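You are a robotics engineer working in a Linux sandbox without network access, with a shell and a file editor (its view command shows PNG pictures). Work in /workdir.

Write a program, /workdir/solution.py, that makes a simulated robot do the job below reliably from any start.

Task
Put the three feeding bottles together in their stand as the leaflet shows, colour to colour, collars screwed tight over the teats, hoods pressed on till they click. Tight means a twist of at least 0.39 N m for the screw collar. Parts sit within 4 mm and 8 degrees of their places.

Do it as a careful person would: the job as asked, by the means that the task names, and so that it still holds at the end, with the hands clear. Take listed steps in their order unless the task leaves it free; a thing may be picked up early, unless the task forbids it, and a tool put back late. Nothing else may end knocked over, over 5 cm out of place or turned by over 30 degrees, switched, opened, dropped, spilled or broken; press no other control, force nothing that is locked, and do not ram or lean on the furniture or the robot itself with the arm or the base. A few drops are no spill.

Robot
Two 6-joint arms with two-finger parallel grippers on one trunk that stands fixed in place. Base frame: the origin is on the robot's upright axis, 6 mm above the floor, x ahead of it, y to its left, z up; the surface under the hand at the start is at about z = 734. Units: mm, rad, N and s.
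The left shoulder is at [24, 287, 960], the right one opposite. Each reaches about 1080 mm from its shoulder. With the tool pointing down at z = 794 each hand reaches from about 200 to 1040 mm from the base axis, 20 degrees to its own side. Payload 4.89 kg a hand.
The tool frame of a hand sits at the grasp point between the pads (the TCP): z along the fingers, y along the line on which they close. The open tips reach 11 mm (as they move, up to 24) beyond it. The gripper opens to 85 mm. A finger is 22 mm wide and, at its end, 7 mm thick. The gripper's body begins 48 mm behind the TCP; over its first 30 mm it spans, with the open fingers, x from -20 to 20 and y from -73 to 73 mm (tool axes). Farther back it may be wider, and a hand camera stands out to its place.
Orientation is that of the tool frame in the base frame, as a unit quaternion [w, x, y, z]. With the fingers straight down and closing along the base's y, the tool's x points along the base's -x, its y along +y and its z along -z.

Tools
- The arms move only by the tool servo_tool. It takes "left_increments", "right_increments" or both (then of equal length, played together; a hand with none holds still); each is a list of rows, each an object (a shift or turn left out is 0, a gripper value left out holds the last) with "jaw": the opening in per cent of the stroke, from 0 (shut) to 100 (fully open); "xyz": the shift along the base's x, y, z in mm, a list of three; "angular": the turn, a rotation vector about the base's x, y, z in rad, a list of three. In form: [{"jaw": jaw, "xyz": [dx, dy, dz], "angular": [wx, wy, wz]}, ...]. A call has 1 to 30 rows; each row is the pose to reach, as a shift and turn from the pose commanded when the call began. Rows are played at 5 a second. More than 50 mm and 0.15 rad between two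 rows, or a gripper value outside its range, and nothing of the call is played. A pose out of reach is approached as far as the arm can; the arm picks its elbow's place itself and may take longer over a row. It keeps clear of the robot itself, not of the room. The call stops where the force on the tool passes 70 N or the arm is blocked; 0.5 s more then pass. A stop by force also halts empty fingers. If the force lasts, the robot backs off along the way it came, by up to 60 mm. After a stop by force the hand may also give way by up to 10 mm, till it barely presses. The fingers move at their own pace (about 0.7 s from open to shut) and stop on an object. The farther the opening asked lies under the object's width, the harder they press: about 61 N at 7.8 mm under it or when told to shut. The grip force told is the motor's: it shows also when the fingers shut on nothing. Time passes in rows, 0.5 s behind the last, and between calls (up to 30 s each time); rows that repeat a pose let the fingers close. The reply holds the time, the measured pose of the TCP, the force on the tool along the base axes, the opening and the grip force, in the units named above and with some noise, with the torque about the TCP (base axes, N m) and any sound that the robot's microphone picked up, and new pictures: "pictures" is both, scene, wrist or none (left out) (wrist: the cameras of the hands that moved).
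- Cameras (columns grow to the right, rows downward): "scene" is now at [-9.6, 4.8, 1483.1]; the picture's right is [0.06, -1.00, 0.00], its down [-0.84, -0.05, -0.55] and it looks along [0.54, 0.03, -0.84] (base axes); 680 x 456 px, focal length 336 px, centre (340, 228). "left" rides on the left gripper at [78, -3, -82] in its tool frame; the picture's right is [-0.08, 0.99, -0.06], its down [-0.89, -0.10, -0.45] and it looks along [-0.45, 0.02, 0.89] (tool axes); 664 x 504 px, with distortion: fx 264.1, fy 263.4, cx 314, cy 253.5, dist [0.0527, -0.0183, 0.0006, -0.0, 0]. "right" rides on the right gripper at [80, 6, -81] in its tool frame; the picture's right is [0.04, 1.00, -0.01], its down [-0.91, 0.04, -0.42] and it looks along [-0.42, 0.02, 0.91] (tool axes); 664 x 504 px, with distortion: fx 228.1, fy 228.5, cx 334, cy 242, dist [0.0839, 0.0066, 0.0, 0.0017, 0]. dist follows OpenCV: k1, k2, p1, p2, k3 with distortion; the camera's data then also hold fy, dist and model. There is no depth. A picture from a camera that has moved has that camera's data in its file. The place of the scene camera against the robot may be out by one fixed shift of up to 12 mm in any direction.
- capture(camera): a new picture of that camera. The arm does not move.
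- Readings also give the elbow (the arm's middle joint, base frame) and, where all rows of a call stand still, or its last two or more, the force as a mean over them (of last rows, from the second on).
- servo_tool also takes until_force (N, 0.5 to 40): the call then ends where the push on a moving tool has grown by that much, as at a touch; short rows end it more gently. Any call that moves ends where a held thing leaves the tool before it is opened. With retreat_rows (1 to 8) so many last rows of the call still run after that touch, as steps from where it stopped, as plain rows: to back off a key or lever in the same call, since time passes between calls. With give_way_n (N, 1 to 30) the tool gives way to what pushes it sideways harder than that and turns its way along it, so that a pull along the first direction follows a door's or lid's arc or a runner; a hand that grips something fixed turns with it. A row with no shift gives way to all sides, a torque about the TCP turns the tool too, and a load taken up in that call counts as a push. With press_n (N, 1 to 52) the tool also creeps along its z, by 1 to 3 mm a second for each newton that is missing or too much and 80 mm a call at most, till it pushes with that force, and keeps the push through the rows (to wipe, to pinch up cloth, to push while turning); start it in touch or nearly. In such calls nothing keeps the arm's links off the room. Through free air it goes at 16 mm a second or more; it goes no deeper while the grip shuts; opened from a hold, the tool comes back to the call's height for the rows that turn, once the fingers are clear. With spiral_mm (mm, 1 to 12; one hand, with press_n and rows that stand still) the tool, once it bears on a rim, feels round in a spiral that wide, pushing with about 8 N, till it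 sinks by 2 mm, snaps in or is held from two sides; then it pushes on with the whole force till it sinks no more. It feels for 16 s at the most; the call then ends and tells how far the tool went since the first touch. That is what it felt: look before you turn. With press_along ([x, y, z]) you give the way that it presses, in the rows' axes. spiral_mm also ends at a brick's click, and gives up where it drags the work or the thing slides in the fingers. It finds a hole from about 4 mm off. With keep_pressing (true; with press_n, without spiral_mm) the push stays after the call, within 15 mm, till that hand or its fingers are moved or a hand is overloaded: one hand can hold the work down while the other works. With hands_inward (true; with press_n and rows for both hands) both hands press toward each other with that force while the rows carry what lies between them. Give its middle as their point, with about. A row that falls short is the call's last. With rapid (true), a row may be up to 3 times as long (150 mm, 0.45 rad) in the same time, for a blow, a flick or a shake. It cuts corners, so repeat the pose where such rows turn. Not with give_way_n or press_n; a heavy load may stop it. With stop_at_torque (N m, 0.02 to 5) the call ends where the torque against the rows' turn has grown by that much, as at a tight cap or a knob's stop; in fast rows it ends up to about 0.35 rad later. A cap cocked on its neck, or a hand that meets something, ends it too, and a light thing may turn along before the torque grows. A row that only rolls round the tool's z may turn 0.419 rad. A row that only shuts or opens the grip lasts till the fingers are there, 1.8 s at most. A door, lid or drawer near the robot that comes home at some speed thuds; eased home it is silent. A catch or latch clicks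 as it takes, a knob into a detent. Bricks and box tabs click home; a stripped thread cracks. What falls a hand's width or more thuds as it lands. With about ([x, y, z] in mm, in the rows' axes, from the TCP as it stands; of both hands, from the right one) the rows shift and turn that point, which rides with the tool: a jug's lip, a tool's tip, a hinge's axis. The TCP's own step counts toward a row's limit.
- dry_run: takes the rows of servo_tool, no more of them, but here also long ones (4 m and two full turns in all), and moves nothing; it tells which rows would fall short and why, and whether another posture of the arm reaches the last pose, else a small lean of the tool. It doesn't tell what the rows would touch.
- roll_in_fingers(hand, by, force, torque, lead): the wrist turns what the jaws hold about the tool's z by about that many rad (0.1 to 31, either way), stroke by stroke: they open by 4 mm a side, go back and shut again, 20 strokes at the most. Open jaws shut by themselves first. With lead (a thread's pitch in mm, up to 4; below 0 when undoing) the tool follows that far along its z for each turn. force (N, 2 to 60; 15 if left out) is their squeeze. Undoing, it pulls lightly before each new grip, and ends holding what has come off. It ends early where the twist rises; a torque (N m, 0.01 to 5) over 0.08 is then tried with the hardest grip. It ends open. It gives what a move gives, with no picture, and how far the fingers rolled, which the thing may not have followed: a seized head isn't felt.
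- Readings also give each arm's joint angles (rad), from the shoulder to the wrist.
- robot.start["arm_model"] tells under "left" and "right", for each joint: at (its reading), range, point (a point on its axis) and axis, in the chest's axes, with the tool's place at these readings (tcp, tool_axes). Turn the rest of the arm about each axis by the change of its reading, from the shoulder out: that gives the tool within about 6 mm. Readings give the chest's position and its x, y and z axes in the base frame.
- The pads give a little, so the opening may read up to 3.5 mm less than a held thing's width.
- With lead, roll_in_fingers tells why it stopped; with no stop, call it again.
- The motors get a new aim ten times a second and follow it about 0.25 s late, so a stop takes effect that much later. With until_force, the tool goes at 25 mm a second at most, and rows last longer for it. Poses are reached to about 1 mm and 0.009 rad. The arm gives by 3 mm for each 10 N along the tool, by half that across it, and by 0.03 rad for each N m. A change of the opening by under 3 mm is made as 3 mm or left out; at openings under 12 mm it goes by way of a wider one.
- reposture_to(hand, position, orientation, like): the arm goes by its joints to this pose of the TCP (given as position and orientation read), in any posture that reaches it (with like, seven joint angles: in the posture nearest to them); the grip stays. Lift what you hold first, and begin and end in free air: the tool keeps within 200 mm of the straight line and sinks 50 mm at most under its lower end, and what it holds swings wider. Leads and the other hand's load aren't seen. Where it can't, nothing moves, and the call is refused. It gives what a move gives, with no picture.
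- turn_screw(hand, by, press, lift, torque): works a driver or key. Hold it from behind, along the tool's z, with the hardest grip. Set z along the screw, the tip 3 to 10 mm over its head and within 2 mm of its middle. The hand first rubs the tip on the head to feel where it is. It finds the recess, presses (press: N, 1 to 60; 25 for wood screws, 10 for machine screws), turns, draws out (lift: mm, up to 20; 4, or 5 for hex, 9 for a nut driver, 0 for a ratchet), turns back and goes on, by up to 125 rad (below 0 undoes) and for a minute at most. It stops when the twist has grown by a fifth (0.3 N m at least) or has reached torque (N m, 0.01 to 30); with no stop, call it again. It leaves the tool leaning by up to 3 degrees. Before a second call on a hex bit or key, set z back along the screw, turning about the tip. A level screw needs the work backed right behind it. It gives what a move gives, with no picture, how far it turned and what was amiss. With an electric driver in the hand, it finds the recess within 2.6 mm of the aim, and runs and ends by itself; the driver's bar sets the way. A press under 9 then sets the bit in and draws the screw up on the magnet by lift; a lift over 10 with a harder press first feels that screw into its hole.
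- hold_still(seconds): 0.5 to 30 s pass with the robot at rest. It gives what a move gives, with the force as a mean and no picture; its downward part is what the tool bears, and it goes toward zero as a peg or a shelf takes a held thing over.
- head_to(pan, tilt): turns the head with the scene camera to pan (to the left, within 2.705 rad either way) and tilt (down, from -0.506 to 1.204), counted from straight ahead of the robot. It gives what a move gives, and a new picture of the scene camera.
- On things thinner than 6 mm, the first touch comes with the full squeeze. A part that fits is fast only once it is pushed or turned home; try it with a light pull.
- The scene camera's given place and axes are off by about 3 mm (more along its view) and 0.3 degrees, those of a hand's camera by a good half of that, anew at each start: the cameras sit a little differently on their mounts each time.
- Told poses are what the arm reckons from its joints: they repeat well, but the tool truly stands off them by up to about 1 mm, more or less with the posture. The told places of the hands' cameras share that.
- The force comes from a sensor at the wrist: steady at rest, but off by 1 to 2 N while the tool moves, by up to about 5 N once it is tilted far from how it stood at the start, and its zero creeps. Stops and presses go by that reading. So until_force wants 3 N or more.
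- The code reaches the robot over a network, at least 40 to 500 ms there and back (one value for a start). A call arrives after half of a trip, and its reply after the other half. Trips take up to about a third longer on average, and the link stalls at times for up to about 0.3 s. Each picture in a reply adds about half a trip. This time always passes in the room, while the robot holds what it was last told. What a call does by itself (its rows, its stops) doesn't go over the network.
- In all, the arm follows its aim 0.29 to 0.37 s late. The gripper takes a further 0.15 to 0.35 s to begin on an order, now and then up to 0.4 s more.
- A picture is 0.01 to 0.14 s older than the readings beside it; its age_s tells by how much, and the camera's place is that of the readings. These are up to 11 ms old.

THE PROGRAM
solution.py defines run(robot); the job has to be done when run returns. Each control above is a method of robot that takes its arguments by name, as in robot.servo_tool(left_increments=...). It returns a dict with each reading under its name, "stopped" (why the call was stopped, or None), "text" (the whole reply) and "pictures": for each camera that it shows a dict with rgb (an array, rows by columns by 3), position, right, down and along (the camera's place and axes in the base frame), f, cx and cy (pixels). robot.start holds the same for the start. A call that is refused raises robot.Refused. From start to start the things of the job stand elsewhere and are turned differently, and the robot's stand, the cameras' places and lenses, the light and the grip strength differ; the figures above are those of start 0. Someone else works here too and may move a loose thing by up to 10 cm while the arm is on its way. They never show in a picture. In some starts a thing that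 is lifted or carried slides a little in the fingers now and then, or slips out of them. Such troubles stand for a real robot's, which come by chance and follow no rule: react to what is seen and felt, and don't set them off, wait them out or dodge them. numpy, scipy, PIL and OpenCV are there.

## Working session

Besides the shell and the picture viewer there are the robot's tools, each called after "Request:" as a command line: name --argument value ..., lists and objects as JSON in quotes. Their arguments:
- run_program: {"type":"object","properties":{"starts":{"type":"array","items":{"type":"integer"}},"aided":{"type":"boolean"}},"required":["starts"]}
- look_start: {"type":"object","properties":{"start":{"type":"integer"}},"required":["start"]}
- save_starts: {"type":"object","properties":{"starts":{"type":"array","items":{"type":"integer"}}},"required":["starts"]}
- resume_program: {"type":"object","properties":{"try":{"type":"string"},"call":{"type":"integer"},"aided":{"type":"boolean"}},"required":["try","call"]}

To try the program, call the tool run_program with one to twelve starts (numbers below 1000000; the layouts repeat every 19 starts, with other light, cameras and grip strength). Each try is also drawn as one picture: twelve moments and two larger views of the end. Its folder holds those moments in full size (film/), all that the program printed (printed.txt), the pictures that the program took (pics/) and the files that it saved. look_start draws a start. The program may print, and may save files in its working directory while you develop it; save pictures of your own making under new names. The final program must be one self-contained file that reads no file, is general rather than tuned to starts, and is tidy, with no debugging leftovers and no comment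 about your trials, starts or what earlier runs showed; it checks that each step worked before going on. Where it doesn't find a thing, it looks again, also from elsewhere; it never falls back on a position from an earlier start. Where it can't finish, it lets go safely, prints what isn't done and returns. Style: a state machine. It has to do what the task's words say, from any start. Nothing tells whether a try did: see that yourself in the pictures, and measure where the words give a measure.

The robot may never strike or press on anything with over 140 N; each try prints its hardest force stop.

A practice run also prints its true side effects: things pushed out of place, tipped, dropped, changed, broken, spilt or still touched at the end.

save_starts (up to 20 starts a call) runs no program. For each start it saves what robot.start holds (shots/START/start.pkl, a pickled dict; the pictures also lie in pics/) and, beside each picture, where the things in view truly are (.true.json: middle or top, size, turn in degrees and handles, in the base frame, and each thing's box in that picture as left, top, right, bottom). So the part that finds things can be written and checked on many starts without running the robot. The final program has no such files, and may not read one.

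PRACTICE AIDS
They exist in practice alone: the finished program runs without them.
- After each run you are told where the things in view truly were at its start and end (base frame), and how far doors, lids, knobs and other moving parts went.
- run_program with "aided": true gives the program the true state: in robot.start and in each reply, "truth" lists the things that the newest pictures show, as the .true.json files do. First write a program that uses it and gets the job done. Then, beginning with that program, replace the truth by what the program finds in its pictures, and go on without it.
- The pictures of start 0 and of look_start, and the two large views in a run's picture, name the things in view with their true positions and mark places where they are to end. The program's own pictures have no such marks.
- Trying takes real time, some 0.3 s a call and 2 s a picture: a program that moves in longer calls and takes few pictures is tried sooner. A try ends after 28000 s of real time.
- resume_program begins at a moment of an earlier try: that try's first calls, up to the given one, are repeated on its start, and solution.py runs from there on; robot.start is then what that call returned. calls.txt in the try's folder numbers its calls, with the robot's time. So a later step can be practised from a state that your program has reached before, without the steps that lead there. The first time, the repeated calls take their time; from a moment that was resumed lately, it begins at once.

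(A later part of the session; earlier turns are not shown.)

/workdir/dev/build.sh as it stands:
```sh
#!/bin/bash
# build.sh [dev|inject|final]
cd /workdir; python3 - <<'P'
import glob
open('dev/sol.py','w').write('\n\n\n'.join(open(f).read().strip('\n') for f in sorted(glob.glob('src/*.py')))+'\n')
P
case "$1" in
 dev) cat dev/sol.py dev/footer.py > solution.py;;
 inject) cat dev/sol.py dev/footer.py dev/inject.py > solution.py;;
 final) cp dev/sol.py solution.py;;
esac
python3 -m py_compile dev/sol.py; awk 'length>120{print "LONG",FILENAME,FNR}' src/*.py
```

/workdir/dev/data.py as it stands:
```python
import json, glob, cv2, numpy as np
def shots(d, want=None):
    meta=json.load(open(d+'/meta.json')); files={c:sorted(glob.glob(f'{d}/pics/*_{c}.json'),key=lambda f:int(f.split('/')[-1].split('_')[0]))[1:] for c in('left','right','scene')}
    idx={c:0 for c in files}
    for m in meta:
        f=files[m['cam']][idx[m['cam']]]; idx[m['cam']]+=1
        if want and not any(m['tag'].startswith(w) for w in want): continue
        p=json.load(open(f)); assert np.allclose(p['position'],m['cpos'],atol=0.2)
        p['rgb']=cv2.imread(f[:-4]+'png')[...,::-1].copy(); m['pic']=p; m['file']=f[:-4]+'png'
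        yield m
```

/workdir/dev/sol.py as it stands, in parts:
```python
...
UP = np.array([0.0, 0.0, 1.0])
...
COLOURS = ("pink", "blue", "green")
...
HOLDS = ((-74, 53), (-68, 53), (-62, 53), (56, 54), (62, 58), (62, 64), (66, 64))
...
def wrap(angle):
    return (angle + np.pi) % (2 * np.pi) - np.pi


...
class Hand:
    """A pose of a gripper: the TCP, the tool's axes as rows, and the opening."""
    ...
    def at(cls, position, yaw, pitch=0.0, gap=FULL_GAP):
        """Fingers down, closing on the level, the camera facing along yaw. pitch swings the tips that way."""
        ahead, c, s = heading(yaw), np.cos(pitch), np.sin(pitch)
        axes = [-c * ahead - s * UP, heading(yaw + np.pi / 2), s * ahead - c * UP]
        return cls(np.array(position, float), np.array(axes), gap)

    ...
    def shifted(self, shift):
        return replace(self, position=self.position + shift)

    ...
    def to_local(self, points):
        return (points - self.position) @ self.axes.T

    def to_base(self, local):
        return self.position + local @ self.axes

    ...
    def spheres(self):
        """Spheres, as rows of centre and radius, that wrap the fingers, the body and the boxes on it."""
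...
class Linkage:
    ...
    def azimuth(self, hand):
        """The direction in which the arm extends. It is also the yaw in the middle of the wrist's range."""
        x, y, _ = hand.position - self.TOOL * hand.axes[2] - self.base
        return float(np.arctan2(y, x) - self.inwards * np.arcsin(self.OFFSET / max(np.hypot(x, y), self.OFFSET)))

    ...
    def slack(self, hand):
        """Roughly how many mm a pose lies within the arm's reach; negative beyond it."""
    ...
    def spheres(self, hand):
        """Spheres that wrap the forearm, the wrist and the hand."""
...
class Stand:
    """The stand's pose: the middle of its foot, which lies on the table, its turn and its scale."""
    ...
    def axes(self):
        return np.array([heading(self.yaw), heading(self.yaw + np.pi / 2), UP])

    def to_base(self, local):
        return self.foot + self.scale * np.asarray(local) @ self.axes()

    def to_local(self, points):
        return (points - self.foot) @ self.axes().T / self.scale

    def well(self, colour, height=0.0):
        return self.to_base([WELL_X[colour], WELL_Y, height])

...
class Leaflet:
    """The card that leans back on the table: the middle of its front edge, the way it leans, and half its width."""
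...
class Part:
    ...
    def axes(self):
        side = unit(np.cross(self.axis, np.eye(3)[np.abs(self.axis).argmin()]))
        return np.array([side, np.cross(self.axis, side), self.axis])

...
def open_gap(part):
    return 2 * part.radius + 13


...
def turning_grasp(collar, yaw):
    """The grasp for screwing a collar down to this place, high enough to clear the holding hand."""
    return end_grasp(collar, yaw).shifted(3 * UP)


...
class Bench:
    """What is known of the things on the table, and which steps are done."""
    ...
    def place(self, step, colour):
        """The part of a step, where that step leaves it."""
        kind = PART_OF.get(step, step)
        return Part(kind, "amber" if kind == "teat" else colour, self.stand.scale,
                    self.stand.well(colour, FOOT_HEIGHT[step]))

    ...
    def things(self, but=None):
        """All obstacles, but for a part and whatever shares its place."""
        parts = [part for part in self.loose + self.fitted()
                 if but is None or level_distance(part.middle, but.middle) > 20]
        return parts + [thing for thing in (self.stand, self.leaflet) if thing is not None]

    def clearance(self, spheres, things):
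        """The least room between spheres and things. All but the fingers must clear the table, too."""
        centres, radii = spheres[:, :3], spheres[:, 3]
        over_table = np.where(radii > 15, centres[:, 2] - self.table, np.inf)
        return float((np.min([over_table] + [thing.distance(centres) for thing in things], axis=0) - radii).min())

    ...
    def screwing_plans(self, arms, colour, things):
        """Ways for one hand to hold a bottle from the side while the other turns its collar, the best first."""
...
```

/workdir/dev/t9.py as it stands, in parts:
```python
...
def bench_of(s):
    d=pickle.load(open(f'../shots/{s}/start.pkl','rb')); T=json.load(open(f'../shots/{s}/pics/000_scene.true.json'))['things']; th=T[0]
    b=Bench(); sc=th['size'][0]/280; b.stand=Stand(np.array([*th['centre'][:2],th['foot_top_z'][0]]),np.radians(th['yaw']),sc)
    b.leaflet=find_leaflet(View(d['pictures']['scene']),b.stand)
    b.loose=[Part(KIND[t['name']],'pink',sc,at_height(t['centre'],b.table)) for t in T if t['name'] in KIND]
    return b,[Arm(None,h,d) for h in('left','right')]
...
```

```bash
cd /workdir && sed -n 271,520p src/60_job.py; cat dev/footer.py; cat dev/t9.py
```

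```text
    def close_on(self, arm, part):
        """Grip a part: a hard one with full force, a teat only till it gives no more."""
        for gap in (33.0, 15.0, 9.0) if part.kind == "teat" else (0.0,):
            arm.grip(gap * part.scale)
            if arm.reading("gripper_force") > 10:
                break
        if not arm.grips(part) or part.kind == "teat" and arm.hand.gap > 36.5 * part.scale:
            self.bench.failed_poses.append(arm.hand)
            raise Setback(f"the fingers missed the {part.kind}")
        arm.take_up(part)

    def set_down(self):
        """Stand the load on a free spot: to right it, to hand it on, or to have it out of the way."""
        arm, bench = self.arm, self.bench
        seat = bench.stand.well(self.colour)
        takers = [taker for taker in self.arms if reaches(taker, seat)] or self.arms
        goal = bench.setting_down(arm, takers, 190.0 if self.step == "tighten" else 0.0)
        self.reach_down(arm, goal.shifted(22 * UP))
        arm.feel_to(goal.shifted(-10 * UP), step=2.0)
        bench.loose.append(carried(arm.load, arm.hand).settled(bench.table))
        self.let_go(arm, max(goal.gap, arm.hand.gap + 10))
        return State.CHOOSE

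    def seat(self):
        """Bring the load over its place, lower it by feel, and let go once it is down."""
        arm, bench = self.arm, self.bench
        place = bench.place(self.step, self.colour)
        yaw = bench.best_delivery(arm, arm.load, place)[1].yaw
        for tries_left in (2, 1, 0):
            view = self.look_down(arm, delivering(arm.load, place.foot, yaw, 0.0).position, yaw)
            self.track_stand(view)
            place = self.base_of(self.step, self.colour, view)
            load = seen_in_hand(arm.load, view)
            if load is None or not lengthwise(load):
                return State.SET_DOWN
            arm.load = load
            goal = delivering(load, place.foot, yaw)
            self.travel(arm, goal)
            arm.feel_to(goal.shifted((31 if self.step == "bottle" else 15) * UP))
            if tries_left and has_slid(load, arm.look()):
                continue
            if self.lower_in(arm, goal):
                clicked = self.step == "hood" and arm.heard_snap
                self.let_go(arm, goal.gap)
                self.check_seated(arm, place, yaw)
                bench.progress[self.colour] += 1 + clicked
                return State.CHOOSE
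            arm.move(arm.hand.shifted(40 * UP), step=14.0)
        raise Setback(f"the {place.colour} {place.kind} does not go in")

    def lower_in(self, arm, goal):
        """Lower the load until it bears, feeling round if that may be on a rim. Returns whether it got to its depth."""
        def proud():
            return arm.hand.position[2] - goal.position[2]

        arm.heard_snap, leeway = False, 8.0 if self.step == "bottle" else 3.0
        arm.feel_to(goal.shifted(-10 * UP), step=2.0)
        if abs(proud()) > leeway - 0.5 and not arm.heard_snap:
            arm.press(9, 3, spiral_mm=3)
        if self.step == "hood" and -8.5 < proud() < leeway and not arm.heard_snap:
            arm.press(25, 6)
        return -8.5 < proud() < leeway

    def check_seated(self, arm, place, yaw):
        view = self.look_down(arm, place.foot + place.height * UP, yaw)
        self.track_stand(view)
        if level_distance(self.locate(place, [view]).foot, place.foot) > (3 if place.kind == "teat" else 7):
            raise Setback(f"the {place.kind} sits off its place")

    # ---- screwing and pressing

    def hold(self):
        """Grip a bottle from the side, in the middle of its well, so that it cannot turn."""
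        bench, self.plan = self.bench, self.plan_screwing()
        if self.plan is None:
            return State.MAKE_ROOM
        arm, planned = self.plan.holder, bench.place("collar", self.colour)
        arm.open_to(self.plan.hold.gap)
        view = self.look_down(arm, planned.foot + 50 * UP, arm.linkage.azimuth(Hand.at(planned.foot, 0.0)))
        self.track_stand(view)
        place = bench.place("collar", self.colour)
        seen = self.locate(place, [view])
        self.reach_down(arm, self.plan.hold.shifted(seen.foot - planned.foot))
        self.clamp(arm, seen)
        arm.move(arm.hand.shifted(place.foot - seen.foot), step=1.5)
        return State.TIGHTEN

    @staticmethod
    def clamp(arm, part):
        arm.grip(0.0)
        if abs(arm.hand.gap - 2 * part.radius) > 7:
            raise Setback(f"the {arm.side} hand missed its grip")

    def plan_screwing(self):
        """The best plan that the holding arm can follow with some room to spare, once the other arm is parked."""
        things = self.bench.things(but=self.bench.place("collar", self.colour))
        for plan in self.bench.screwing_plans(self.arms, self.colour, things)[:40]:
            self.park(plan.turner)
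            poses = self.bench.route(plan.holder, plan.hold, plan.turner)
            swayed = [Hand.at(pose.position, pose.yaw + yaw, pose.pitch + pitch)
                      for pose, yaw, pitch in product((poses[-1], plan.hold), (-0.04, 0.04), (-0.04, 0.04))]
            if plan.holder.can_follow(poses[::-1 - len(poses) // 21][::-1] + swayed):
                return plan
        return None

    def make_room(self):
        """Choose a loose part to be moved out of the holding hand's way."""
        bench, collar = self.bench, self.bench.place("collar", self.colour)
        things = bench.things(but=collar)
        unusable = len(bench.screwing_plans(self.arms, self.colour, things))
        for part in sorted(bench.loose, key=lambda part: level_distance(part.middle, collar.middle)):
            things = [thing for thing in things if thing is not part]
            if len(bench.screwing_plans(self.arms, self.colour, things)) > unusable:
                self.part = part
                self.handiest(part)
                return State.PICK
        raise Setback(f"there is no room to hold the {self.colour} bottle")

    def tighten(self):
        """Screw the collar of the held bottle down, see that it is home, and take both hands away."""
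        holder, turner, home = self.plan.holder, self.plan.turner, self.bench.place("tighten", self.colour)
        turner.open_to(open_gap(home))
        twist = self.screw(turner, replace(home, foot=at_height(self.measure_collar(home).foot, home.foot[2])))
        self.let_go(turner, open_gap(home))
        proud = self.measure_collar(home).foot[2] - home.foot[2]
        self.park(turner)
        holder.open_to(self.plan.hold.gap)
        holder.move(holder.hand.shifted(110 * UP), step=14.0)
        if twist < TIGHT_ENOUGH or proud > 3:
            raise Setback(f"the {self.colour} collar took {twist:.2f} N m and stands {proud:.0f} mm proud")
        self.bench.progress[self.colour] += 1
        return State.CHOOSE

    def measure_collar(self, home):
        """The held bottle's collar, with its height, from two views."""
        arm, yaw = self.plan.turner, self.plan.yaw - self.plan.stroke / 2
        views = [self.look_down(arm, home.foot + 47 * UP, yaw, ahead) for ahead in (66.0, 0.0)]
        return self.locate(replace(home, foot=home.foot + 3 * UP), views, rise=5.0)

    def screw(self, arm, collar):
        """Turn a collar clockwise, stroke by stroke, until it is tight. Returns the twist that it took.

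        Where the open hand feels a twist, it has met the other hand, and the stroke is shortened at that end.
        """
        start, stroke = turning_grasp(collar, self.plan.yaw), self.plan.stroke
        self.reach_down(arm, start.turned(-stroke / 2))
        rest, turned, twist = arm.twist, 0.0, 0.0
        while turned < MOST_TURN and twist < TIGHT_ENOUGH and stroke > 0.3:
            if arm.move(start, stop_at_torque=0.2) or abs(arm.twist - rest) > 0.08:
                start, stroke = start.turned(-0.2), stroke - 0.2
                continue
            self.clamp(arm, collar)
            rows = [{"angular": [0.0, 0.0, -turn], "xyz": [0.0, 0.0, -0.8 - THREAD_PITCH * turn / (2 * np.pi)]}
                    for turn in np.linspace(0, stroke, 2 + int(stroke / 0.06))[1:]]
            if arm.servo(rows, stop_at_torque=0.3) or abs(arm.twist - rest) > 0.25:
                twist = self.nip_up(arm, rest)
            turned += stroke
            arm.open_to(start.gap)
            if abs(arm.twist - rest) > 0.08:
                twist, stroke = 0.0, stroke - 0.2
        return twist

    @staticmethod
    def nip_up(arm, rest):
        """Turn on in small steps until the collar bears well over the twist asked for, even after a pause.

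        Returns the twist that it bore, or 0 if it kept giving.
        """
        for _ in range(14):
            arm.servo([{"angular": [0.0, 0.0, -0.025]}] * 4)
            if (twist := arm.twist - rest) >= TIGHT:
                arm.servo([{"xyz": [0.0, 0.0, 0.0]}] * 3)
                if arm.twist - rest >= TIGHT_ENOUGH:
                    return min(twist, arm.twist - rest)
        return 0.0

    def click(self):
        """Press on a hood's top with shut fingers until it clicks, or has had more than any catch takes."""
        arm, yaw = self.handiest(self.bench.place("hood", self.colour))
        arm.grip(0.0)
        hood = self.look_at_hood(arm, yaw)
        top = Hand.at(hood.foot + (hood.height + finger_reach(0.0)) * UP, yaw, gap=0.0)
        self.travel(arm, top)
        arm.heard_snap = False
        arm.feel_to(top.shifted(-8 * UP), step=2.5)
        for force in (35, 52, 52):
            if not arm.heard_snap:
                arm.press(force, 10)
        proud = arm.hand.position[2] - top.position[2]
        self.let_go(arm, 0.0)
        if not arm.heard_snap and not -5 < proud < 0.5:
            raise Setback(f"the {self.colour} hood did not click")
        self.bench.progress[self.colour] += 1
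        return State.CHOOSE

    def look_at_hood(self, arm, yaw):
        view = self.look_down(arm, self.bench.stand.well(self.colour, 155.0), yaw)
        self.track_stand(view)
        return self.locate(self.bench.place("hood", self.colour), [view])

    def centre(self):
        """Slide a finished bottle to the middle of its well."""
        arm, yaw = self.handiest(self.bench.place("hood", self.colour))
        arm.open_to(open_gap(self.bench.place("hood", self.colour)))
        hood = self.look_at_hood(arm, yaw)
        self.reach_down(arm, end_grasp(hood, yaw))
        self.clamp(arm, hood)
        arm.move(arm.hand.shifted(self.bench.place("hood", self.colour).foot - hood.foot), step=1.0)
        self.let_go(arm, open_gap(hood))
        return State.INSPECT

    # ---- setbacks and the end

    def clear_hands(self):
        """Let go of anything that stands by itself and lift the hands, the upper one first."""
        for arm in sorted(self.arms, key=lambda arm: -arm.hand.position[2]):
            if arm.load is None and arm.reading("gripper_force") > 2:
                arm.ease()
                arm.open_to(arm.hand.gap + 14)
            if arm.load is None and abs(arm.hand.pitch) > 0.6:
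                arm.move(Hand.at(arm.hand.position, arm.hand.yaw, 0.95 * arm.hand.pitch))
            if arm.load is None:
                self.park(arm)

    def recover(self):
        self.clear_hands()
        if self.bench.stand is None:
            return State.FIND_STAND
        return State.INSPECT

    def lower_load(self):
        """Put the load down on whatever is under it."""
        arm = self.arm
        arm.feel_to(replace(arm.hand, position=at_height(arm.hand.position, self.bench.table)))
        self.let_go(arm, arm.hand.gap + 14)

    def end(self):
        """Put down what is still held, take the hands away and tell what isn't done."""
        for action in (self.set_down, self.lower_load):
            if self.arm.load is not None:
                self.attempt(action)
        self.attempt(self.clear_hands)
        left = self.bench.pending()
        print("Not done: " + ", ".join(f"{step} ({colour})" for step, colour in left) if left else "Done.")


def run(robot):
    Job(robot).run()


# ======== dev footer: logging only ========
import pickle as _pk, time as _tm, traceback as _tb
np.set_printoptions(precision=1, suppress=True, linewidth=220)
_LOG = open('log.txt', 'w'); _G = {'n': 0, 'truth': None, 't': 0, 'rec': []}
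_NAME = {'bottle': 'feeding bottle', 'teat': 'latex teat', 'collar': 'screw collar', 'hood': 'teat hood'}
def _log(*a): print(_G['n'], 't%.0f' % _G['t'], *a, file=_LOG, flush=True)
def _err(part):
    T = [t for t in _G['truth'] or [] if t['name'] == _NAME[part.kind]]
    if not T: return ''
    t = min(T, key=lambda t: np.linalg.norm(t['centre'] - part.middle))
    return 'ERR %s truetilt %s' % (part.middle - t['centre'], t['tilt'])
def _ps(p): return 'None' if p is None else '%s %s %s tilt %.1f %s' % (p.colour, p.kind, p.middle, np.degrees(p.tilt), _err(p))
def _rel():
    T = _G['truth'] or []
    return [(c['centre'][:2], (c['yaw'] - b['yaw']) % 360) for c in T for b in T if c['name'] == 'screw collar' and b['name'] == 'feeding bottle' and level_distance(c['centre'], b['centre']) < 8]
class _Proxy:
    def __init__(s, r): s.r = r; s.start = r.start; s.Refused = r.Refused; s.hook = None
    def __getattr__(s, name):
        def call(**k):
            if s.hook:
                r = s.hook(name, k)
                if r is not None: return r
            _G['n'] += 1
            try: r = getattr(s.r, name)(**k)
            except s.Refused as e: _log('  REFUSED', name, e); raise
            _G['t'] = r.get('time', _G['t'])
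            if r.get('pictures') and r.get('truth') is not None: _G['truth'] = r['truth']
            _G['rec'].append((name, k, {**r, 'pictures': {c: {a: b for a, b in p.items() if a != 'rgb'} for c, p in (r.get('pictures') or {}).items()}}))
            ex = [l[:110] for l in r['text'].split('\n') if not l.startswith(('time', 'left_', 'right_', 'chest', 'head pan', 'truth')) and 'joints allow' not in l]
            ex = ['TOUCH' if 'changed by as much' in l else l for l in ex]
            h = 'left' if 'left_increments' in k else 'right'
            o = {a: b for a, b in k.items() if 'increments' not in a and a != 'press_along'}; rows = k.get(h + '_increments', [])
            if name == 'servo_tool': _log('   .', h[0], len(rows), 'jaw' * ('jaw' in rows[0]), o or '', np.array(r[h + '_position']), 'F', np.array(r[h + '_contact_force']), 'Tz', r[h + '_torque'][2], 'g', r[h + '_finger_gap'], r[h + '_gripper_force'], 'j7', r[h + '_joint angles'][6], *ex)
            else: _log('   .', name, *ex)
            return r
        return call
def _wrap(owner, name, after):
    f = owner[name] if isinstance(owner, dict) else owner.__dict__[name]
    static = isinstance(f, staticmethod); g = f.__func__ if static else f
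    def w(*a, **k):
        r = g(*a, **k); after(r, *a); return r
    if isinstance(owner, dict): owner[name] = w
    else: setattr(owner, name, staticmethod(w) if static else w)
def _state(name):
    f = getattr(Job, name)
    def w(self):
        if name != 'choose': _log('==', name.upper(), self.step, self.colour, self.arm.side)
        try: return f(self)
        except Setback as e: _log('!! SETBACK', e); raise
    w.__name__ = name; setattr(Job, name, w)
for _s in State: _state(_s.name.lower())
_wrap(globals(), 'fit_outlines', lambda r, *a: _G.update(share=round(r[1], 2)))
_wrap(Job, 'calibrate', lambda r, s, arm, *a: _log('calib', arm.side, _G['share'], s.bench.stand.foot, '%.3f' % s.bench.stand.scale, arm.mount_error[:3], [(t['centre'], t['foot_top_z'], round(t['size'][0] / 280, 3)) for t in _G['truth'] or [] if 'stand' in t['name']]))
_wrap(globals(), 'find_parts', lambda r, w, views, *a: [_log('found', _ps(p), '%.2f' % likeness(p, views)) for p in r[0]] + [_log('found', len(r[0]), 'of', len(w), r[1])])
_wrap(globals(), 'closest_pose', lambda r, p, views, *a: _log('pose', _ps(r), r and '%.2f' % PartModel(r).fit(views, [.01] * 6, (2,))[1]))
_wrap(globals(), 'seen_in_hand', lambda r, l, v: _log('inhand', r and (r.foot - l.foot, 'pitch %.1f' % np.degrees(upright_pitch(r)), _err(carried(r, v.hand)), '%.2f' % fit_in_hand(r, v, 0.0, (2,))[0])))
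_wrap(globals(), 'has_slid', lambda r, l, v: _log('slid', r, _G['share'], _err(carried(l, v.hand))))
_wrap(Job, 'locate', lambda r, p, *a: _log('locate', _ps(r), 'shift', r.foot - p.foot, _G['share']))
_wrap(Job, 'close_on', lambda r, s, arm, p: _log('gripped', 'pitch %.0f' % np.degrees(arm.hand.pitch), arm.hand.gap, arm.load.foot, arm.load.axis))
_wrap(Job, 'track_stand', lambda r, s, v: _log('stand', s.bench.stand.foot, _G['share']))
_wrap(Job, 'lower_in', lambda r, s, arm, goal: _log('lowered', r, arm.hand.position - goal.position, 'snap' * arm.heard_snap))
_wrap(Job, 'screw', lambda r, *a: _log('TWIST %.2f' % r))
_wrap(Job, 'progress_seen', lambda r, s, c, *a: _log('progress', c, s.bench.progress[c], '->', r[0], r[1] and (r[1].foot - s.bench.stand.well(c))[:2]))
_wrap(Job, 'plan_screwing', lambda p, s: _log('plan', p and (p.holder.side, np.degrees([p.hold.yaw, p.hold.pitch, p.yaw]), p.stroke)))
_wrap(Job, 'nip_up', lambda r, arm, rest: (arm.look() if _G['truth'] else 0, _log('nip %.2f' % r, _rel())))
_wrap(Job, 'measure_collar', lambda r, *a: _log('relyaw', _rel()))
def run(robot):
    p = _Proxy(robot); t0 = _tm.process_time(); _G['truth'] = robot.start.get('truth')
    try:
        job = Job(p)
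        if '_inject' in globals(): p.hook = _inject(job, p)
        job.run()
    except Exception:
        _log(_tb.format_exc()); print(_tb.format_exc()[-600:])
    finally:
        _log('cpu', round(_tm.process_time() - t0), 'TRUTH', [(t['name'][-6:], t['centre'], t['tilt'], t['foot_top_z']) for t in _G['truth'] or []])
        _pk.dump({a.side: a.mount_error for a in job.arms}, open('job.pkl', 'wb'))
        _pk.dump(({k: v for k, v in robot.start.items() if k != 'pictures'}, _G['rec']), open('rec.pkl', 'wb'))
from lib import *
def bench_of(s):
    d=pickle.load(open(f'../shots/{s}/start.pkl','rb')); T=json.load(open(f'../shots/{s}/pics/000_scene.true.json'))['things']; th=T[0]
    b=Bench(); sc=th['size'][0]/280; b.stand=Stand(np.array([*th['centre'][:2],th['foot_top_z'][0]]),np.radians(th['yaw']),sc)
    b.leaflet=find_leaflet(View(d['pictures']['scene']),b.stand)
    b.loose=[Part(KIND[t['name']],'pink',sc,at_height(t['centre'],b.table)) for t in T if t['name'] in KIND]
    return b,[Arm(None,h,d) for h in('left','right')]
if __name__=='__main__':
  for s in range(19):
    b,arms=bench_of(s); t=time.time()
    b.loose0=[p.foot[:2] for p in b.loose]; g=[max(b.best_grasp(a,p)[0] for a in arms) for p in b.loose]
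    b.loose=[p for p in b.loose if p.kind=='hood']; b.progress=dict.fromkeys(COLOURS,3); o=[]
    for c in COLOURS:
        th=b.things(but=b.place('collar',c)); P=b.screwing_plans(arms,c,th)
        if not P: o.append('NONE'); continue
        p=P[0]; sp=p.holder.linkage.spheres(p.hold)
        o.append(f"{len(P)}:{p.holder.side[0]} rel{np.degrees(wrap(p.hold.yaw-p.holder.linkage.azimuth(p.hold))):.0f} p{np.degrees(p.hold.pitch):.0f} room{b.clearance(sp[sp[:,3]>9],th):.0f} sl{p.holder.linkage.slack(p.hold):.0f} btw{min(gap_between(sp,p.turner.linkage.spheres(turning_grasp(b.place('tighten',c),p.yaw-k))) for k in(0,p.stroke/2,p.stroke)):.0f} st{p.stroke:.1f}")
    print(s,'grasp',np.round(min(g)),b.loose0[np.argmin(g)],' | '.join(o),round(time.time()-t,1))
```

```bash
cd /workdir && sed -i 's/fit_in_hand(r, v, 0.0, (2,))/fit_in_hand(r, v, SLIDES[0], 0.0, (2,))/' dev/footer.py && bash dev/build.sh dev && cat dev/lib.py && cat > dev/t39.py <<'E'
from lib import *
from t9 import bench_of
import sys
rng=np.random.default_rng(int(sys.argv[1])); N=int(sys.argv[2])
_,arms=bench_of(0)
bad=0
for i in range(N):
    b=Bench(); sc=rng.uniform(.925,1.07); z=rng.uniform(728,748)
    b.stand=Stand(np.array([rng.uniform(375,770),rng.uniform(-185,185),z]),rng.uniform(0,2*np.pi),sc)
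    while True:
        yaw=np.radians(rng.uniform(-22,24))
        b.leaflet=Leaflet(b.stand.foot+[rng.uniform(125,290),rng.uniform(-60,60),0],yaw,rng.uniform(200,240))
        c=b.stand.to_base(np.array([[x*140,y*46,0] for x in(-1,1) for y in (-1,1)]))
        if b.leaflet.to_local(c)[:,0].max()<-55: break
    b.progress=dict.fromkeys(COLOURS,3); o=[]
    for c in COLOURS:
        th=b.things(but=b.place('collar',c)); o.append(len(b.screwing_plans(arms,c,th)))
    if min(o)<2: print(i,np.round(b.stand.foot),round(np.degrees(b.stand.yaw))%180,round(sc,3),'leaf',np.round(b.leaflet.foot-b.stand.foot),round(np.degrees(b.leaflet.yaw)),o,flush=True)
    bad+=min(o)==0
print('bad',bad,'of',N)
E
cd dev && python3 - <<'E'
from lib import *
from t9 import bench_of
for s in range(19):
    b,_=bench_of(s)
    c=b.stand.to_base(np.array([[x*140,y*46,0] for x in(-1,1) for y in (-1,1)]))
    print(s,np.round(b.stand.foot),round(np.degrees(b.stand.yaw))%180,np.round(b.leaflet.foot-b.stand.foot),round(np.degrees(b.leaflet.yaw)),round(b.leaflet.to_local(c)[:,0].max()))
E
```

```text
import sys,pickle,json,time; sys.path.insert(0,'/workdir/dev')
from sol import *
import sol
from data import shots
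np.set_printoptions(precision=2,suppress=True,linewidth=200)
KIND={'feeding bottle':'bottle','latex teat':'teat','screw collar':'collar','teat hood':'hood'}
def qaxes(q): return Rotation.from_quat([*q[1:],q[0]]).as_matrix().T
def views(starts,tags):
    cal=pickle.load(open('/workdir/keep/cal.pkl','rb'))
    for s in starts:
        for m in shots(f'/workdir/keep/c{s}',tags):
            if m['cam']=='scene': continue
            c=cal[s,m['cam']]
            m['view']=View(m['pic'],Hand(np.array(m['p']),qaxes(m['q']),m['gap']),c[5:]); m['cal']=c; m['start']=s
            yield m
def colour_of(part,view):
    if part.kind=='teat': return 'amber'
    l=PartModel(part).outlines(np.zeros(6),view)[0]
    if len(l.points)==0: return 'pink'
    px=view.project(l.points-2*l.outwards)
    return max(COLOURS,key=lambda c:view.sample(view.tint(c),px).mean())
def true_part(t,m):
    k=KIND[t['name']]; s=m['cal'][4]; z=t['centre'][2]-SHAPES[k].height*s/2
    if abs(z-m['cal'][2])<2.5: z=m['cal'][2]
    p=Part(k,'amber',s,np.array([*t['centre'][:2],z])); p.colour=colour_of(p,m['view']); return p
def crop(m,part,extra=(),size=280):
    v=m['view']; c=v.project(part.middle); r=v.pixels_per_mm(part.middle)*np.hypot(part.radius,part.height/2)*1.35; k=size/2/r
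    im=cv2.warpAffine(m['pic']['rgb'],np.array([[k,0,size/2-k*c[0]],[0,k,size/2-k*c[1]]]),(size,size),flags=cv2.INTER_CUBIC)[...,::-1].copy()
    for p,col in ((part,(0,255,255)),*[(e,(255,255,255)) for e in extra]):
        for q in v.project(PartModel(p).outlines(np.zeros(6),v)[0].points): cv2.circle(im,tuple(np.int32(16*((q-c)*k+size/2))),14,col,-1,cv2.LINE_AA,4)
    return im
def sheet(ims,path,cols=6):
    ims=list(ims)
    while len(ims)%cols: ims.append(ims[0]*0)
    cv2.imwrite(path,np.vstack([np.hstack(ims[i:i+cols]) for i in range(0,len(ims),cols)]))
import glob,os
def run_views(d, mount=None):
    """yield (call number, meta dict with 'view', 'pic', 'truth') for a run folder"""
    st,rec=pickle.load(open(d+'/rec.pkl','rb'))
    files={c:sorted(glob.glob(f'{d}/pics/*_{c}.json'),key=lambda f:int(f.split('/')[-1].split('_')[0]))[1:] for c in('left','right','scene')}
    idx={c:0 for c in files}; out={}
    mounts={}
    if os.path.exists(d+'/job.pkl'): mounts=pickle.load(open(d+'/job.pkl','rb'))
    for n,(name,k,r) in enumerate(rec,1):
        for c,p in r['pictures'].items():
            f=files[c][idx[c]]; idx[c]+=1
            out[n]=dict(n=n,cam=c,file=f[:-4]+'png',pic=p,r=r,truth=r.get('truth'),mount=mounts.get(c,np.zeros(6)))
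    return out
def load(m,mount=None):
    if 'view' not in m:
        assert np.allclose(json.load(open(m['file'][:-3]+'json'))['position'],m['pic']['position'],atol=.3)
        m['pic']['rgb']=cv2.imread(m['file'])[...,::-1].copy(); c=m['cam']; r=m['r']
        hand=None if c=='scene' else Hand(np.array(r[c+'_position']),qaxes(r[c+'_orientation']),r[c+'_finger_gap'])
        m['view']=View(m['pic'],hand,m['mount'] if mount is None else mount)
    return m
0 [534.  12. 734.] 172 [218.  48.   0.] -15 -52
1 [446.  92. 746.] 77 [266.  18.   0.] 6 -176
2 [ 762. -148.  736.] 100 [230.   0.   0.] -3 -158
3 [ 562. -122.  744.] 137 [194. -42.   0.] -15 -46
4 [ 657. -139.  737.] 71 [146. -60.   0.] -3 -68
5 [628. 132. 734.] 72 [ 206. -150.    0.] -15 -181
6 [ 463. -178.  734.] 70 [242.  60.   0.] -6 -158
7 [446.  81. 743.] 104 [260. -30.   0.] 3 -182
8 [656. -30. 744.] 96 [170. -84.   0.] -9 -103
9 [628.  19. 745.] 103 [284. -78.   0.] 24 -154
10 [475. -58. 735.] 104 [224.  96.   0.] 9 -179
11 [510.  -2. 743.] 1 [308.   6.   0.] -3 -175
12 [493. -36. 739.] 77 [272.   0.   0.] -6 -209
13 [563.   1. 733.] 100 [254.  96.   0.] 0 -183
14 [450. -76. 745.] 74 [296. 126.   0.] -12 -208
15 [383.   1. 734.] 86 [326.  60.   0.] 9 -261
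16 [441. 117. 738.] 2 [242. -42.   0.] 18 -75
17 [ 472. -175.  742.] 79 [326. 156.   0.] 6 -252
18 [440. -61. 730.] 93 [296.  66.   0.] -6 -217
```

```bash
cd /workdir/dev && sed -i 's/rng.uniform(125,290),rng.uniform(-60,60)/rng.uniform(140,330),rng.uniform(-150,150)/; s/max()<-55/max()<-45/' t39.py && (timeout 500 python3 t39.py 1 150 > /tmp/mc1.txt & timeout 500 python3 t39.py 2 150 > /tmp/mc2.txt; wait); cat /tmp/mc1.txt /tmp/mc2.txt
```

```text
3 [758.   6. 731.] 42 0.965 leaf [288.  34.   0.] 7 [122, 6, 0]
24 [752. 110. 747.] 62 0.99 leaf [ 318. -143.    0.] 17 [1, 4, 114]
32 [ 764. -184.  731.] 132 0.956 leaf [ 262. -136.    0.] -19 [0, 0, 115]
55 [ 767. -169.  747.] 118 1.062 leaf [311.  64.   0.] 21 [117, 1, 0]
60 [717. 153. 735.] 47 1.004 leaf [279.  99.   0.] 23 [0, 5, 122]
68 [ 743. -125.  744.] 116 1.017 leaf [186. -62.   0.] 14 [114, 8, 1]
81 [ 641. -162.  747.] 121 0.941 leaf [ 299. -147.    0.] 23 [100, 5, 1]
104 [770.  37. 741.] 143 1.015 leaf [ 309. -127.    0.] -11 [0, 9, 126]
127 [652. 136. 738.] 39 1.059 leaf [167. -61.   0.] -21 [122, 9, 0]
bad 6 of 150
1 [625. 173. 736.] 66 1.022 leaf [176. -46.   0.] -4 [1, 5, 122]
11 [396. 176. 744.] 41 1.051 leaf [188.  36.   0.] -18 [60, 1, 76]
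32 [711.  99. 737.] 58 0.933 leaf [265. -83.   0.] 17 [1, 4, 91]
54 [682. 173. 746.] 33 1.024 leaf [289.  -4.   0.] 7 [0, 13, 124]
64 [732. -38. 745.] 147 1.048 leaf [253. 144.   0.] -8 [130, 13, 0]
85 [661. 157. 748.] 42 0.999 leaf [204. -42.   0.] 12 [120, 12, 0]
143 [747. -72. 736.] 142 1.052 leaf [308.  70.   0.] 1 [0, 10, 132]
146 [704. 172. 734.] 43 1.06 leaf [243.  19.   0.] -2 [128, 6, 0]
149 [680. 178. 734.] 34 0.977 leaf [206. -21.   0.] -12 [0, 12, 115]
bad 6 of 150
```

```bash
cd /workdir/dev && cat > t40.py <<'E'
from lib import *
from t9 import bench_of
import re
_,arms=bench_of(0)
print(arms[0].linkage.base)
def cases():
    for l in open('/tmp/mc1.txt').readlines()+open('/tmp/mc2.txt').readlines():
        if 'leaf' not in l: continue
        v=[float(x) for x in re.findall(r'-?\d+\.?\d*',l)]
        b=Bench(); b.stand=Stand(np.array(v[1:4]),np.radians(v[4]),v[5]); b.leaflet=Leaflet(b.stand.foot+v[6:9],np.radians(v[9]),220)
        b.progress=dict.fromkeys(COLOURS,3); yield v,b
if __name__=='__main__':
  for v,b in cases():
    for c in COLOURS:
        th=b.things(but=b.place('collar',c))
        if b.screwing_plans(arms,c,th): continue
        collar=b.place('tighten',c); o=[]
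        for holder,turner in (arms,arms[::-1]):
            m=turner.linkage.azimuth(turning_grasp(collar,0.)); ts=turner.linkage.slack(turning_grasp(collar,m)),turner.linkage.slack(turning_grasp(collar,m).shifted(70*UP))
            best=[]
            for yaw,(p,h) in product(b.stand.yaw+np.arange(0,2*np.pi,np.pi/72),HOLDS+((-80,58),(-86,66))):
                hold=Hand.at(b.stand.well(c,h),yaw,np.radians(p),open_gap(collar)); hold=hold.shifted(-10*hold.axes[2])
                sp=holder.linkage.spheres(hold); room=b.clearance(sp[sp[:,3]>9],th)
                if room>3: best.append((round(holder.linkage.slack(hold)),round(holder.linkage.slack(hold.shifted(140*UP))),p,h,round(np.degrees(wrap(yaw-b.stand.yaw)))))
            o.append((holder.side,np.round(ts),max(best)))
        print(v[1:6],c,np.round(collar.foot[:2]),o)
E
python3 t40.py
```

```text
[ 60.  420.  960.3]
[758.0, 6.0, 731.0, 42.0, 0.965] green [819.  68.] [('left', array([ 9., -5.]), (216, 216, 56, 54, -88)), ('right', array([74., 59.]), (4, 4, 56, 54, -88))]
[764.0, -184.0, 731.0, 132.0, 0.956] pink [ 818. -251.] [('left', array([135., 118.]), (-76, -69, -68, 53, 82)), ('right', array([-101., -113.]), (178, 178, 56, 54, -93))]
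[764.0, -184.0, 731.0, 132.0, 0.956] blue [ 760. -187.] [('left', array([173., 156.]), (2, -1, 56, 54, -93)), ('right', array([-16., -29.]), (200, 200, 56, 54, -93))]
[767.0, -169.0, 747.0, 118.0, 1.062] pink [ 807. -256.] [('left', array([141., 122.]), (-30, -27, 62, 64, -97)), ('right', array([-100., -114.]), (264, 264, 62, 64, -97))]
[717.0, 153.0, 735.0, 47.0, 1.004] green [775. 223.] [('left', array([-51., -65.]), (194, 194, 56, 54, -85)), ('right', array([168., 150.]), (-29, -33, 56, 54, -85))]
[770.0, 37.0, 741.0, 143.0, 1.015] pink [840. -22.] [('left', array([33., 18.]), (5, 5, 56, 54, -95)), ('right', array([12., -3.]), (199, 211, 62, 64, -97))]
[652.0, 136.0, 738.0, 39.0, 1.059] green [723. 200.] [('left', array([  1., -14.]), (163, 163, 56, 54, -85)), ('right', array([209., 189.]), (-18, -28, 56, 54, -88))]
[682.0, 173.0, 746.0, 33.0, 1.024] green [757. 227.] [('left', array([-43., -58.]), (136, 113, 56, 54, -142)), ('right', array([184., 164.]), (10, 2, 66, 64, 82))]
[661.0, 157.0, 748.0, 42.0, 0.999] green [724. 221.] [('left', array([-15., -30.]), (168, 168, 56, 54, -85)), ('right', array([212., 192.]), (-4, -16, 66, 64, 82))]
[747.0, -72.0, 736.0, 142.0, 1.052] pink [ 818. -134.] [('left', array([98., 82.]), (-31, -31, 62, 64, -95)), ('right', array([-30., -45.]), (185, 185, 56, 54, -95))]
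[704.0, 172.0, 734.0, 43.0, 1.06] green [770. 241.] [('left', array([-61., -74.]), (168, 168, 56, 54, -85)), ('right', array([176., 157.]), (-55, -65, 62, 58, 83))]
[680.0, 178.0, 734.0, 34.0, 0.977] green [750. 231.] [('left', array([-38., -52.]), (139, 127, 56, 54, -142)), ('right', array([194., 176.]), (8, 3, 66, 64, 83))]
```

Request:
run_program --starts '[249,271,391,23,25]'

```text
start 249: the program ran to its end; ended at 1110 s after 483 calls; force stops 0; side effects: none; picture: runs/023_start249/film.png
truly, at the start (base frame, mm): bottle stand middle [762.0, -149.0, 749.0], turned -80.0 degrees; feeding bottle middle [855.0, 15.0, 781.0], turned -166.0 degrees; latex teat middle [617.0, 53.0, 758.0], turned -78.0 degrees; feeding bottle middle [725.0, 44.0, 781.0], turned 98.0 degrees; latex teat middle [647.0, -110.0, 758.0], turned 95.0 degrees; feeding bottle middle [675.0, 263.0, 781.0], turned 8.0 degrees; latex teat middle [641.0, 180.0, 758.0], turned 65.0 degrees; screw collar middle [763.0, -343.0, 747.0], turned 164.0 degrees; teat hood middle [703.0, -420.0, 758.0], turned -5.0 degrees; screw collar middle [628.0, -268.0, 747.0], turned -42.0 degrees; teat hood middle [733.0, -511.0, 758.0], turned 72.0 degrees; screw collar middle [822.0, -559.0, 747.0], turned -120.0 degrees; teat hood middle [557.0, 249.0, 758.0], turned -88.0 degrees
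truly, at the end (base frame, mm): bottle stand middle [763.0, -148.0, 749.0], turned -80.0 degrees; feeding bottle middle [754.0, -63.0, 787.0], turned 174.0 degrees; latex teat middle [767.0, -145.0, 848.0], turned -91.0 degrees; feeding bottle middle [767.0, -145.0, 787.0], turned 78.0 degrees; latex teat middle [754.0, -64.0, 848.0], turned 135.0 degrees; feeding bottle middle [784.0, -230.0, 787.0], turned -60.0 degrees; latex teat middle [785.0, -229.0, 848.0], turned -3.0 degrees; screw collar middle [754.0, -63.0, 832.0], turned 167.0 degrees; teat hood middle [754.0, -63.0, 859.0], turned 42.0 degrees; screw collar middle [767.0, -145.0, 832.0], turned 24.0 degrees; teat hood middle [767.0, -145.0, 859.0], turned 142.0 degrees; screw collar middle [784.0, -230.0, 832.0], turned -130.0 degrees; teat hood middle [784.0, -230.0, 859.0], turned -168.0 degrees
Done.

start 271: the program ran to its end; ended at 1144 s after 498 calls; force stops 0; side effects: none; picture: runs/023_start271/film.png
truly, at the start (base frame, mm): bottle stand middle [628.0, 132.0, 749.0], turned 72.0 degrees; feeding bottle middle [775.0, 97.0, 785.0], turned 61.0 degrees; latex teat middle [351.0, -336.0, 759.0], turned 92.0 degrees; feeding bottle middle [700.0, 314.0, 785.0], turned -12.0 degrees; latex teat middle [493.0, 205.0, 759.0], turned 156.0 degrees; feeding bottle middle [497.0, 69.0, 785.0], turned -41.0 degrees; latex teat middle [468.0, -68.0, 759.0], turned 86.0 degrees; screw collar middle [530.0, -126.0, 746.0], turned 76.0 degrees; teat hood middle [607.0, -284.0, 759.0], turned -73.0 degrees; screw collar middle [539.0, -331.0, 746.0], turned 26.0 degrees; teat hood middle [623.0, 373.0, 759.0], turned -28.0 degrees; screw collar middle [392.0, -123.0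, 746.0], turned -69.0 degrees; teat hood middle [662.0, -158.0, 759.0], turned -158.0 degrees; bottle leaflet middle [935.0, -51.0, 877.0], turned -105.0 degrees
truly, at the end (base frame, mm): bottle stand middle [632.0, 132.0, 749.0], turned 72.0 degrees; feeding bottle middle [595.0, 43.0, 791.0], turned 39.0 degrees; latex teat middle [595.0, 43.0, 861.0], turned 138.0 degrees; feeding bottle middle [625.0, 132.0, 791.0], turned -30.0 degrees; feeding bottle middle [654.0, 225.0, 791.0], turned -6.0 degrees; screw collar middle [595.0, 43.0, 843.0], turned -17.0 degrees; teat hood middle [595.0, 43.0, 874.0], turned -45.0 degrees; screw collar middle [625.0, 132.0, 843.0], turned -78.0 degrees; teat hood middle [625.0, 132.0, 874.0], turned -16.0 degrees; screw collar middle [654.0, 225.0, 843.0], turned -137.0 degrees; teat hood middle [654.0, 225.0, 874.0], turned -123.0 degrees
Done.

start 391: the program ran to its end; ended at 1377 s after 615 calls; force stops 0; side effects: none; picture: runs/023_start391/film.png
truly, at the start (base frame, mm): bottle stand middle [510.0, -2.0, 756.0], turned 1.0 degrees; feeding bottle middle [757.0, -26.0, 787.0], turned -96.0 degrees; latex teat middle [676.0, -185.0, 765.0], turned -98.0 degrees; feeding bottle middle [552.0, 163.0, 787.0], turned -120.0 degrees; latex teat middle [494.0, -439.0, 765.0], turned -154.0 degrees; feeding bottle middle [489.0, 303.0, 787.0], turned -64.0 degrees; latex teat middle [589.0, -343.0, 765.0], turned -140.0 degrees; screw collar middle [509.0, -238.0, 754.0], turned 138.0 degrees; teat hood middle [423.0, 173.0, 764.0], turned -72.0 degrees; screw collar middle [386.0, -239.0, 754.0], turned -82.0 degrees; teat hood middle [527.0, 85.0, 764.0], turned 92.0 degrees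; screw collar middle [687.0, -434.0, 754.0], turned -64.0 degrees; teat hood middle [554.0, 363.0, 764.0], turned -5.0 degrees
truly, at the end (base frame, mm): bottle stand middle [513.0, -3.0, 756.0], turned 1.0 degrees; feeding bottle middle [429.0, 1.0, 793.0], turned -112.0 degrees; feeding bottle middle [514.0, 2.0, 793.0], turned -87.0 degrees; feeding bottle middle [596.0, 2.0, 793.0], turned -87.0 degrees; screw collar middle [429.0, 1.0, 837.0], turned -138.0 degrees; teat hood middle [429.0, 1.0, 863.0], turned -102.0 degrees; screw collar middle [514.0, 2.0, 837.0], turned -34.0 degrees; teat hood middle [514.0, 2.0, 863.0], turned 129.0 degrees; screw collar middle [596.0, 2.0, 837.0], turned 4.0 degrees; teat hood middle [596.0, 2.0, 863.0], turned -41.0 degrees
pick: the blue bottle is not where it was
pick: the left hand was stopped on its way down
Done.

start 23: the program ran to its end; ended at 1305 s after 546 calls; force stops 0; side effects: none; picture: runs/023_start23/film.png
truly, at the start (base frame, mm): bottle stand middle [657.0, -140.0, 751.0], turned -109.0 degrees; feeding bottle middle [733.0, 100.0, 784.0], turned -146.0 degrees; latex teat middle [453.0, -23.0, 760.0], turned 135.0 degrees; feeding bottle middle [527.0, 330.0, 784.0], turned 97.0 degrees; latex teat middle [554.0, 193.0, 760.0], turned -141.0 degrees; feeding bottle middle [636.0, 40.0, 784.0], turned -5.0 degrees; latex teat middle [624.0, -521.0, 760.0], turned -151.0 degrees; screw collar middle [485.0, -264.0, 749.0], turned 72.0 degrees; teat hood middle [643.0, -424.0, 760.0], turned 63.0 degrees; screw collar middle [421.0, -137.0, 749.0], turned -118.0 degrees; teat hood middle [468.0, 74.0, 760.0], turned -120.0 degrees; screw collar middle [377.0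, -270.0, 749.0], turned 112.0 degrees; teat hood middle [485.0, -168.0, 760.0], turned -3.0 degrees; bottle leaflet middle [890.0, -197.0, 880.0], turned -93.0 degrees
truly, at the end (base frame, mm): bottle stand middle [658.0, -140.0, 751.0], turned -109.0 degrees; feeding bottle middle [690.0, -57.0, 790.0], turned -145.0 degrees; feeding bottle middle [663.0, -140.0, 790.0], turned 33.0 degrees; latex teat middle [664.0, -140.0, 853.0], turned -175.0 degrees; feeding bottle middle [633.0, -225.0, 790.0], turned -52.0 degrees; screw collar middle [690.0, -57.0, 837.0], turned 78.0 degrees; teat hood middle [690.0, -57.0, 865.0], turned 105.0 degrees; screw collar middle [663.0, -140.0, 837.0], turned -59.0 degrees; teat hood middle [663.0, -140.0, 865.0], turned -124.0 degrees; screw collar middle [633.0, -225.0, 837.0], turned 165.0 degrees; teat hood middle [633.0, -225.0, 865.0], turned -14.0 degrees
pick: the blue hood is not where it was
Done.

start 25: the program ran to its end; ended at 1166 s after 497 calls; force stops 2, the hardest at 73 N; side effects: none; picture: runs/023_start25/film.png
truly, at the start (base frame, mm): bottle stand middle [463.0, -178.0, 747.0], turned -110.0 degrees; feeding bottle middle [524.0, 260.0, 780.0], turned -93.0 degrees; latex teat middle [384.0, -351.0, 756.0], turned -85.0 degrees; feeding bottle middle [627.0, 129.0, 780.0], turned -140.0 degrees; latex teat middle [569.0, -2.0, 756.0], turned 87.0 degrees; feeding bottle middle [480.0, 94.0, 780.0], turned -148.0 degrees; latex teat middle [372.0, 46.0, 756.0], turned -167.0 degrees; screw collar middle [339.0, -263.0, 745.0], turned -118.0 degrees; teat hood middle [586.0, -281.0, 756.0], turned 156.0 degrees; screw collar middle [402.0, -56.0, 745.0],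 turned -175.0 degrees; teat hood middle [619.0, -204.0, 756.0], turned -34.0 degrees; screw collar middle [375.0, -535.0, 745.0], turned 39.0 degrees; teat hood middle [721.0, 167.0, 756.0], turned -95.0 degrees; bottle leaflet middle [812.0, -135.0, 872.0], turned -96.0 degrees
truly, at the end (base frame, mm): bottle stand middle [464.0, -177.0, 747.0], turned -110.0 degrees; feeding bottle middle [497.0, -96.0, 785.0], turned -159.0 degrees; feeding bottle middle [469.0, -179.0, 785.0], turned -171.0 degrees; latex teat middle [468.0, -179.0, 848.0], turned 72.0 degrees; feeding bottle middle [440.0, -262.0, 785.0], turned 177.0 degrees; latex teat middle [441.0, -262.0, 848.0], turned 161.0 degrees; screw collar middle [497.0, -96.0, 832.0], turned -150.0 degrees; teat hood middle [497.0, -96.0, 860.0], turned 151.0 degrees; screw collar middle [469.0, -179.0, 832.0], turned 85.0 degrees; teat hood middle [469.0, -179.0, 860.0], turned -24.0 degrees; screw collar middle [440.0, -262.0, 832.0], turned 21.0 degrees; teat hood middle [440.0, -262.0, 860.0], turned -99.0 degrees
Done.
```

```bash
cd /workdir; ls runs/023_start25 | head; for s in 249 271 391 23 25; do echo == $s; grep -n "SETBACK\|leant\|out of reach\|blocked\|REFUSED\|force on the tool\|stopped" runs/023_start$s/log.txt | cut -c1-260 | grep -v "torque against" | head -12; done
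```

```text
calls.txt
film
film.png
job.pkl
log.txt
pics
printed.txt
rec.pkl
solution.py
== 249
391:268 t591    . r 21  {'stop_at_torque': 0.3} [751.1 -63.5 846.8] F [0.7 0.8 1.5] Tz -0.3 g 50.4 55.4 j7 -1.141 stopped in row 9 (right hand): the torque grew by the amount asked; the commanded pose is now the measured one
458:324 t751    . r 27  {'stop_at_torque': 0.3} [ 765.4 -147.6  847.1] F [1.6 0.4 1.9] Tz 0.04 g 50.8 55.4 j7 0.354 stopped in row 21 (right hand): the torque grew by the amount asked; the commanded pose is now the measured on
526:381 t908    . r 27  {'stop_at_torque': 0.3} [ 780.9 -230.5  846.5] F [1.8 0.8 2. ] Tz -0.19 g 50.4 54.6 j7 0.169 stopped in row 21 (right hand): the torque grew by the amount asked; the commanded pose is now the measured on
== 271
388:265 t588    . l 27  {'stop_at_torque': 0.3} [593.5  41.5 855.5] F [ 0.6  0.1 -0.3] Tz 0.05 g 56.4 87.2 j7 2.786 stopped in row 3 (left hand): the torque grew by the amount asked; the commanded pose is now the measured one
465:331 t772    . r 27  {'stop_at_torque': 0.3} [624.8 132.5 854.7] F [-1.3 -0.2  0.5] Tz 0.34 g 56.8 86.5 j7 0.229 stopped in row 3 (right hand): the torque grew by the amount asked; the commanded pose is now the measured one
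486:351 t803    . r 27  {'stop_at_torque': 0.3} [624.3 132.3 855.6] F [ 0.1 -0.8  0.6] Tz 0.14 g 56.8 86.2 j7 0.206 stopped in row 3 (right hand): the torque grew by the amount asked; the commanded pose is now the measured one
561:415 t987    . r 27  {'stop_at_torque': 0.3} [653.8 225.4 855.8] F [-2.5 -0.3  2.1] Tz -0.34 g 57.6 87.3 j7 -0.403 stopped in row 12 (right hand): the torque grew by the amount asked; the commanded pose is now the measured on
== 391
124:81 t214 !! SETBACK the blue bottle is not where it was
212:134 t330 !! SETBACK the left hand was stopped on its way down
571:377 t853    . r 24  {'stop_at_torque': 0.3} [427.5   1.4 852. ] F [ 0.7 -0.7  1.4] Tz -0.17 g 49.2 79.3 j7 0.716 stopped in row 13 (right hand): the torque grew by the amount asked; the commanded pose is now the measured on
642:437 t1013    . l 27  {'stop_at_torque': 0.3} [511.1   3.7 852. ] F [ 0.1 -2.4  0.4] Tz -0.37 g 49.2 80.4 j7 -1.012 stopped in row 12 (left hand): the torque grew by the amount asked; the commanded pose is now the measured one
723:507 t1189    . r 21  {'stop_at_torque': 0.3} [594.5   2.9 852.5] F [1.8 0.6 0. ] Tz -0.09 g 49.2 80.3 j7 -0.572 stopped in row 3 (right hand): the torque grew by the amount asked; the commanded pose is now the measured one
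== 23
411:276 t683    . r 27  {'stop_at_torque': 0.3} [688.  -57.  849.4] F [ 1.4 -0.6 -0.8] Tz 0.15 g 52.3 44.4 j7 -0.686 stopped in row 17 (right hand): the torque grew by the amount asked; the commanded pose is now the measured on
492:346 t870    . l 21  {'stop_at_torque': 0.3} [ 661.8 -140.7  849.7] F [-0.9 -0.2  1.2] Tz 0.11 g 52.6 44.5 j7 0.792 stopped in row 2 (left hand): the torque grew by the amount asked; the commanded pose is now the measured one
572:415 t1050    . l 21  {'stop_at_torque': 0.3} [ 633.2 -224.   849.5] F [-0.1 -0.2 -0.4] Tz -0.35 g 52.6 44.6 j7 -0.255 stopped in row 3 (left hand): the torque grew by the amount asked; the commanded pose is now the measured one
662:476 t1162 !! SETBACK the blue hood is not where it was
== 25
384:261 t596    . r 27  {'stop_at_torque': 0.3} [495.5 -95.7 845.6] F [2.4 0.4 0.8] Tz 0.25 g 51.1 42.6 j7 -0.087 stopped in row 24 (right hand): the torque grew by the amount asked; the commanded pose is now the measured on
459:325 t778    . r 27  {'stop_at_torque': 0.3} [ 467.1 -179.8  846.1] F [0.5 1.2 0.2] Tz 0.22 g 51.1 41.8 j7 0.147 stopped in row 7 (right hand): the torque grew by the amount asked; the commanded pose is now the measured one
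533:388 t957    . l 27  {'stop_at_torque': 0.3} [ 437.7 -262.2  845.4] F [-1.2 -0.3  1.6] Tz 0.15 g 52.0 43.0 j7 -1.314 stopped in row 24 (left hand): the torque grew by the amount asked; the commanded pose is now the measured one
664:476 t1130    . r 10  {'press_n': 52} [ 470.6 -178.1  905.7] F [-0.6 -0.5  5.6] Tz 0.03 g 0.0 35.0 j7 -0.272 heard: snap stops so far: 1, the hardest at 70 N stopped in row 8 (right hand): the force on the tool passed its limit at 70 N (the readings are fro
676:485 t1146    . r 10  {'press_n': 52} [ 442.2 -261.6  906. ] F [-0.6  0.3  7.2] Tz 0.03 g 0.0 34.8 j7 -0.457 heard: snap stops so far: 2, the hardest at 73 N stopped in row 6 (right hand): the force on the tool passed its limit at 73 N (the readings are fro
```

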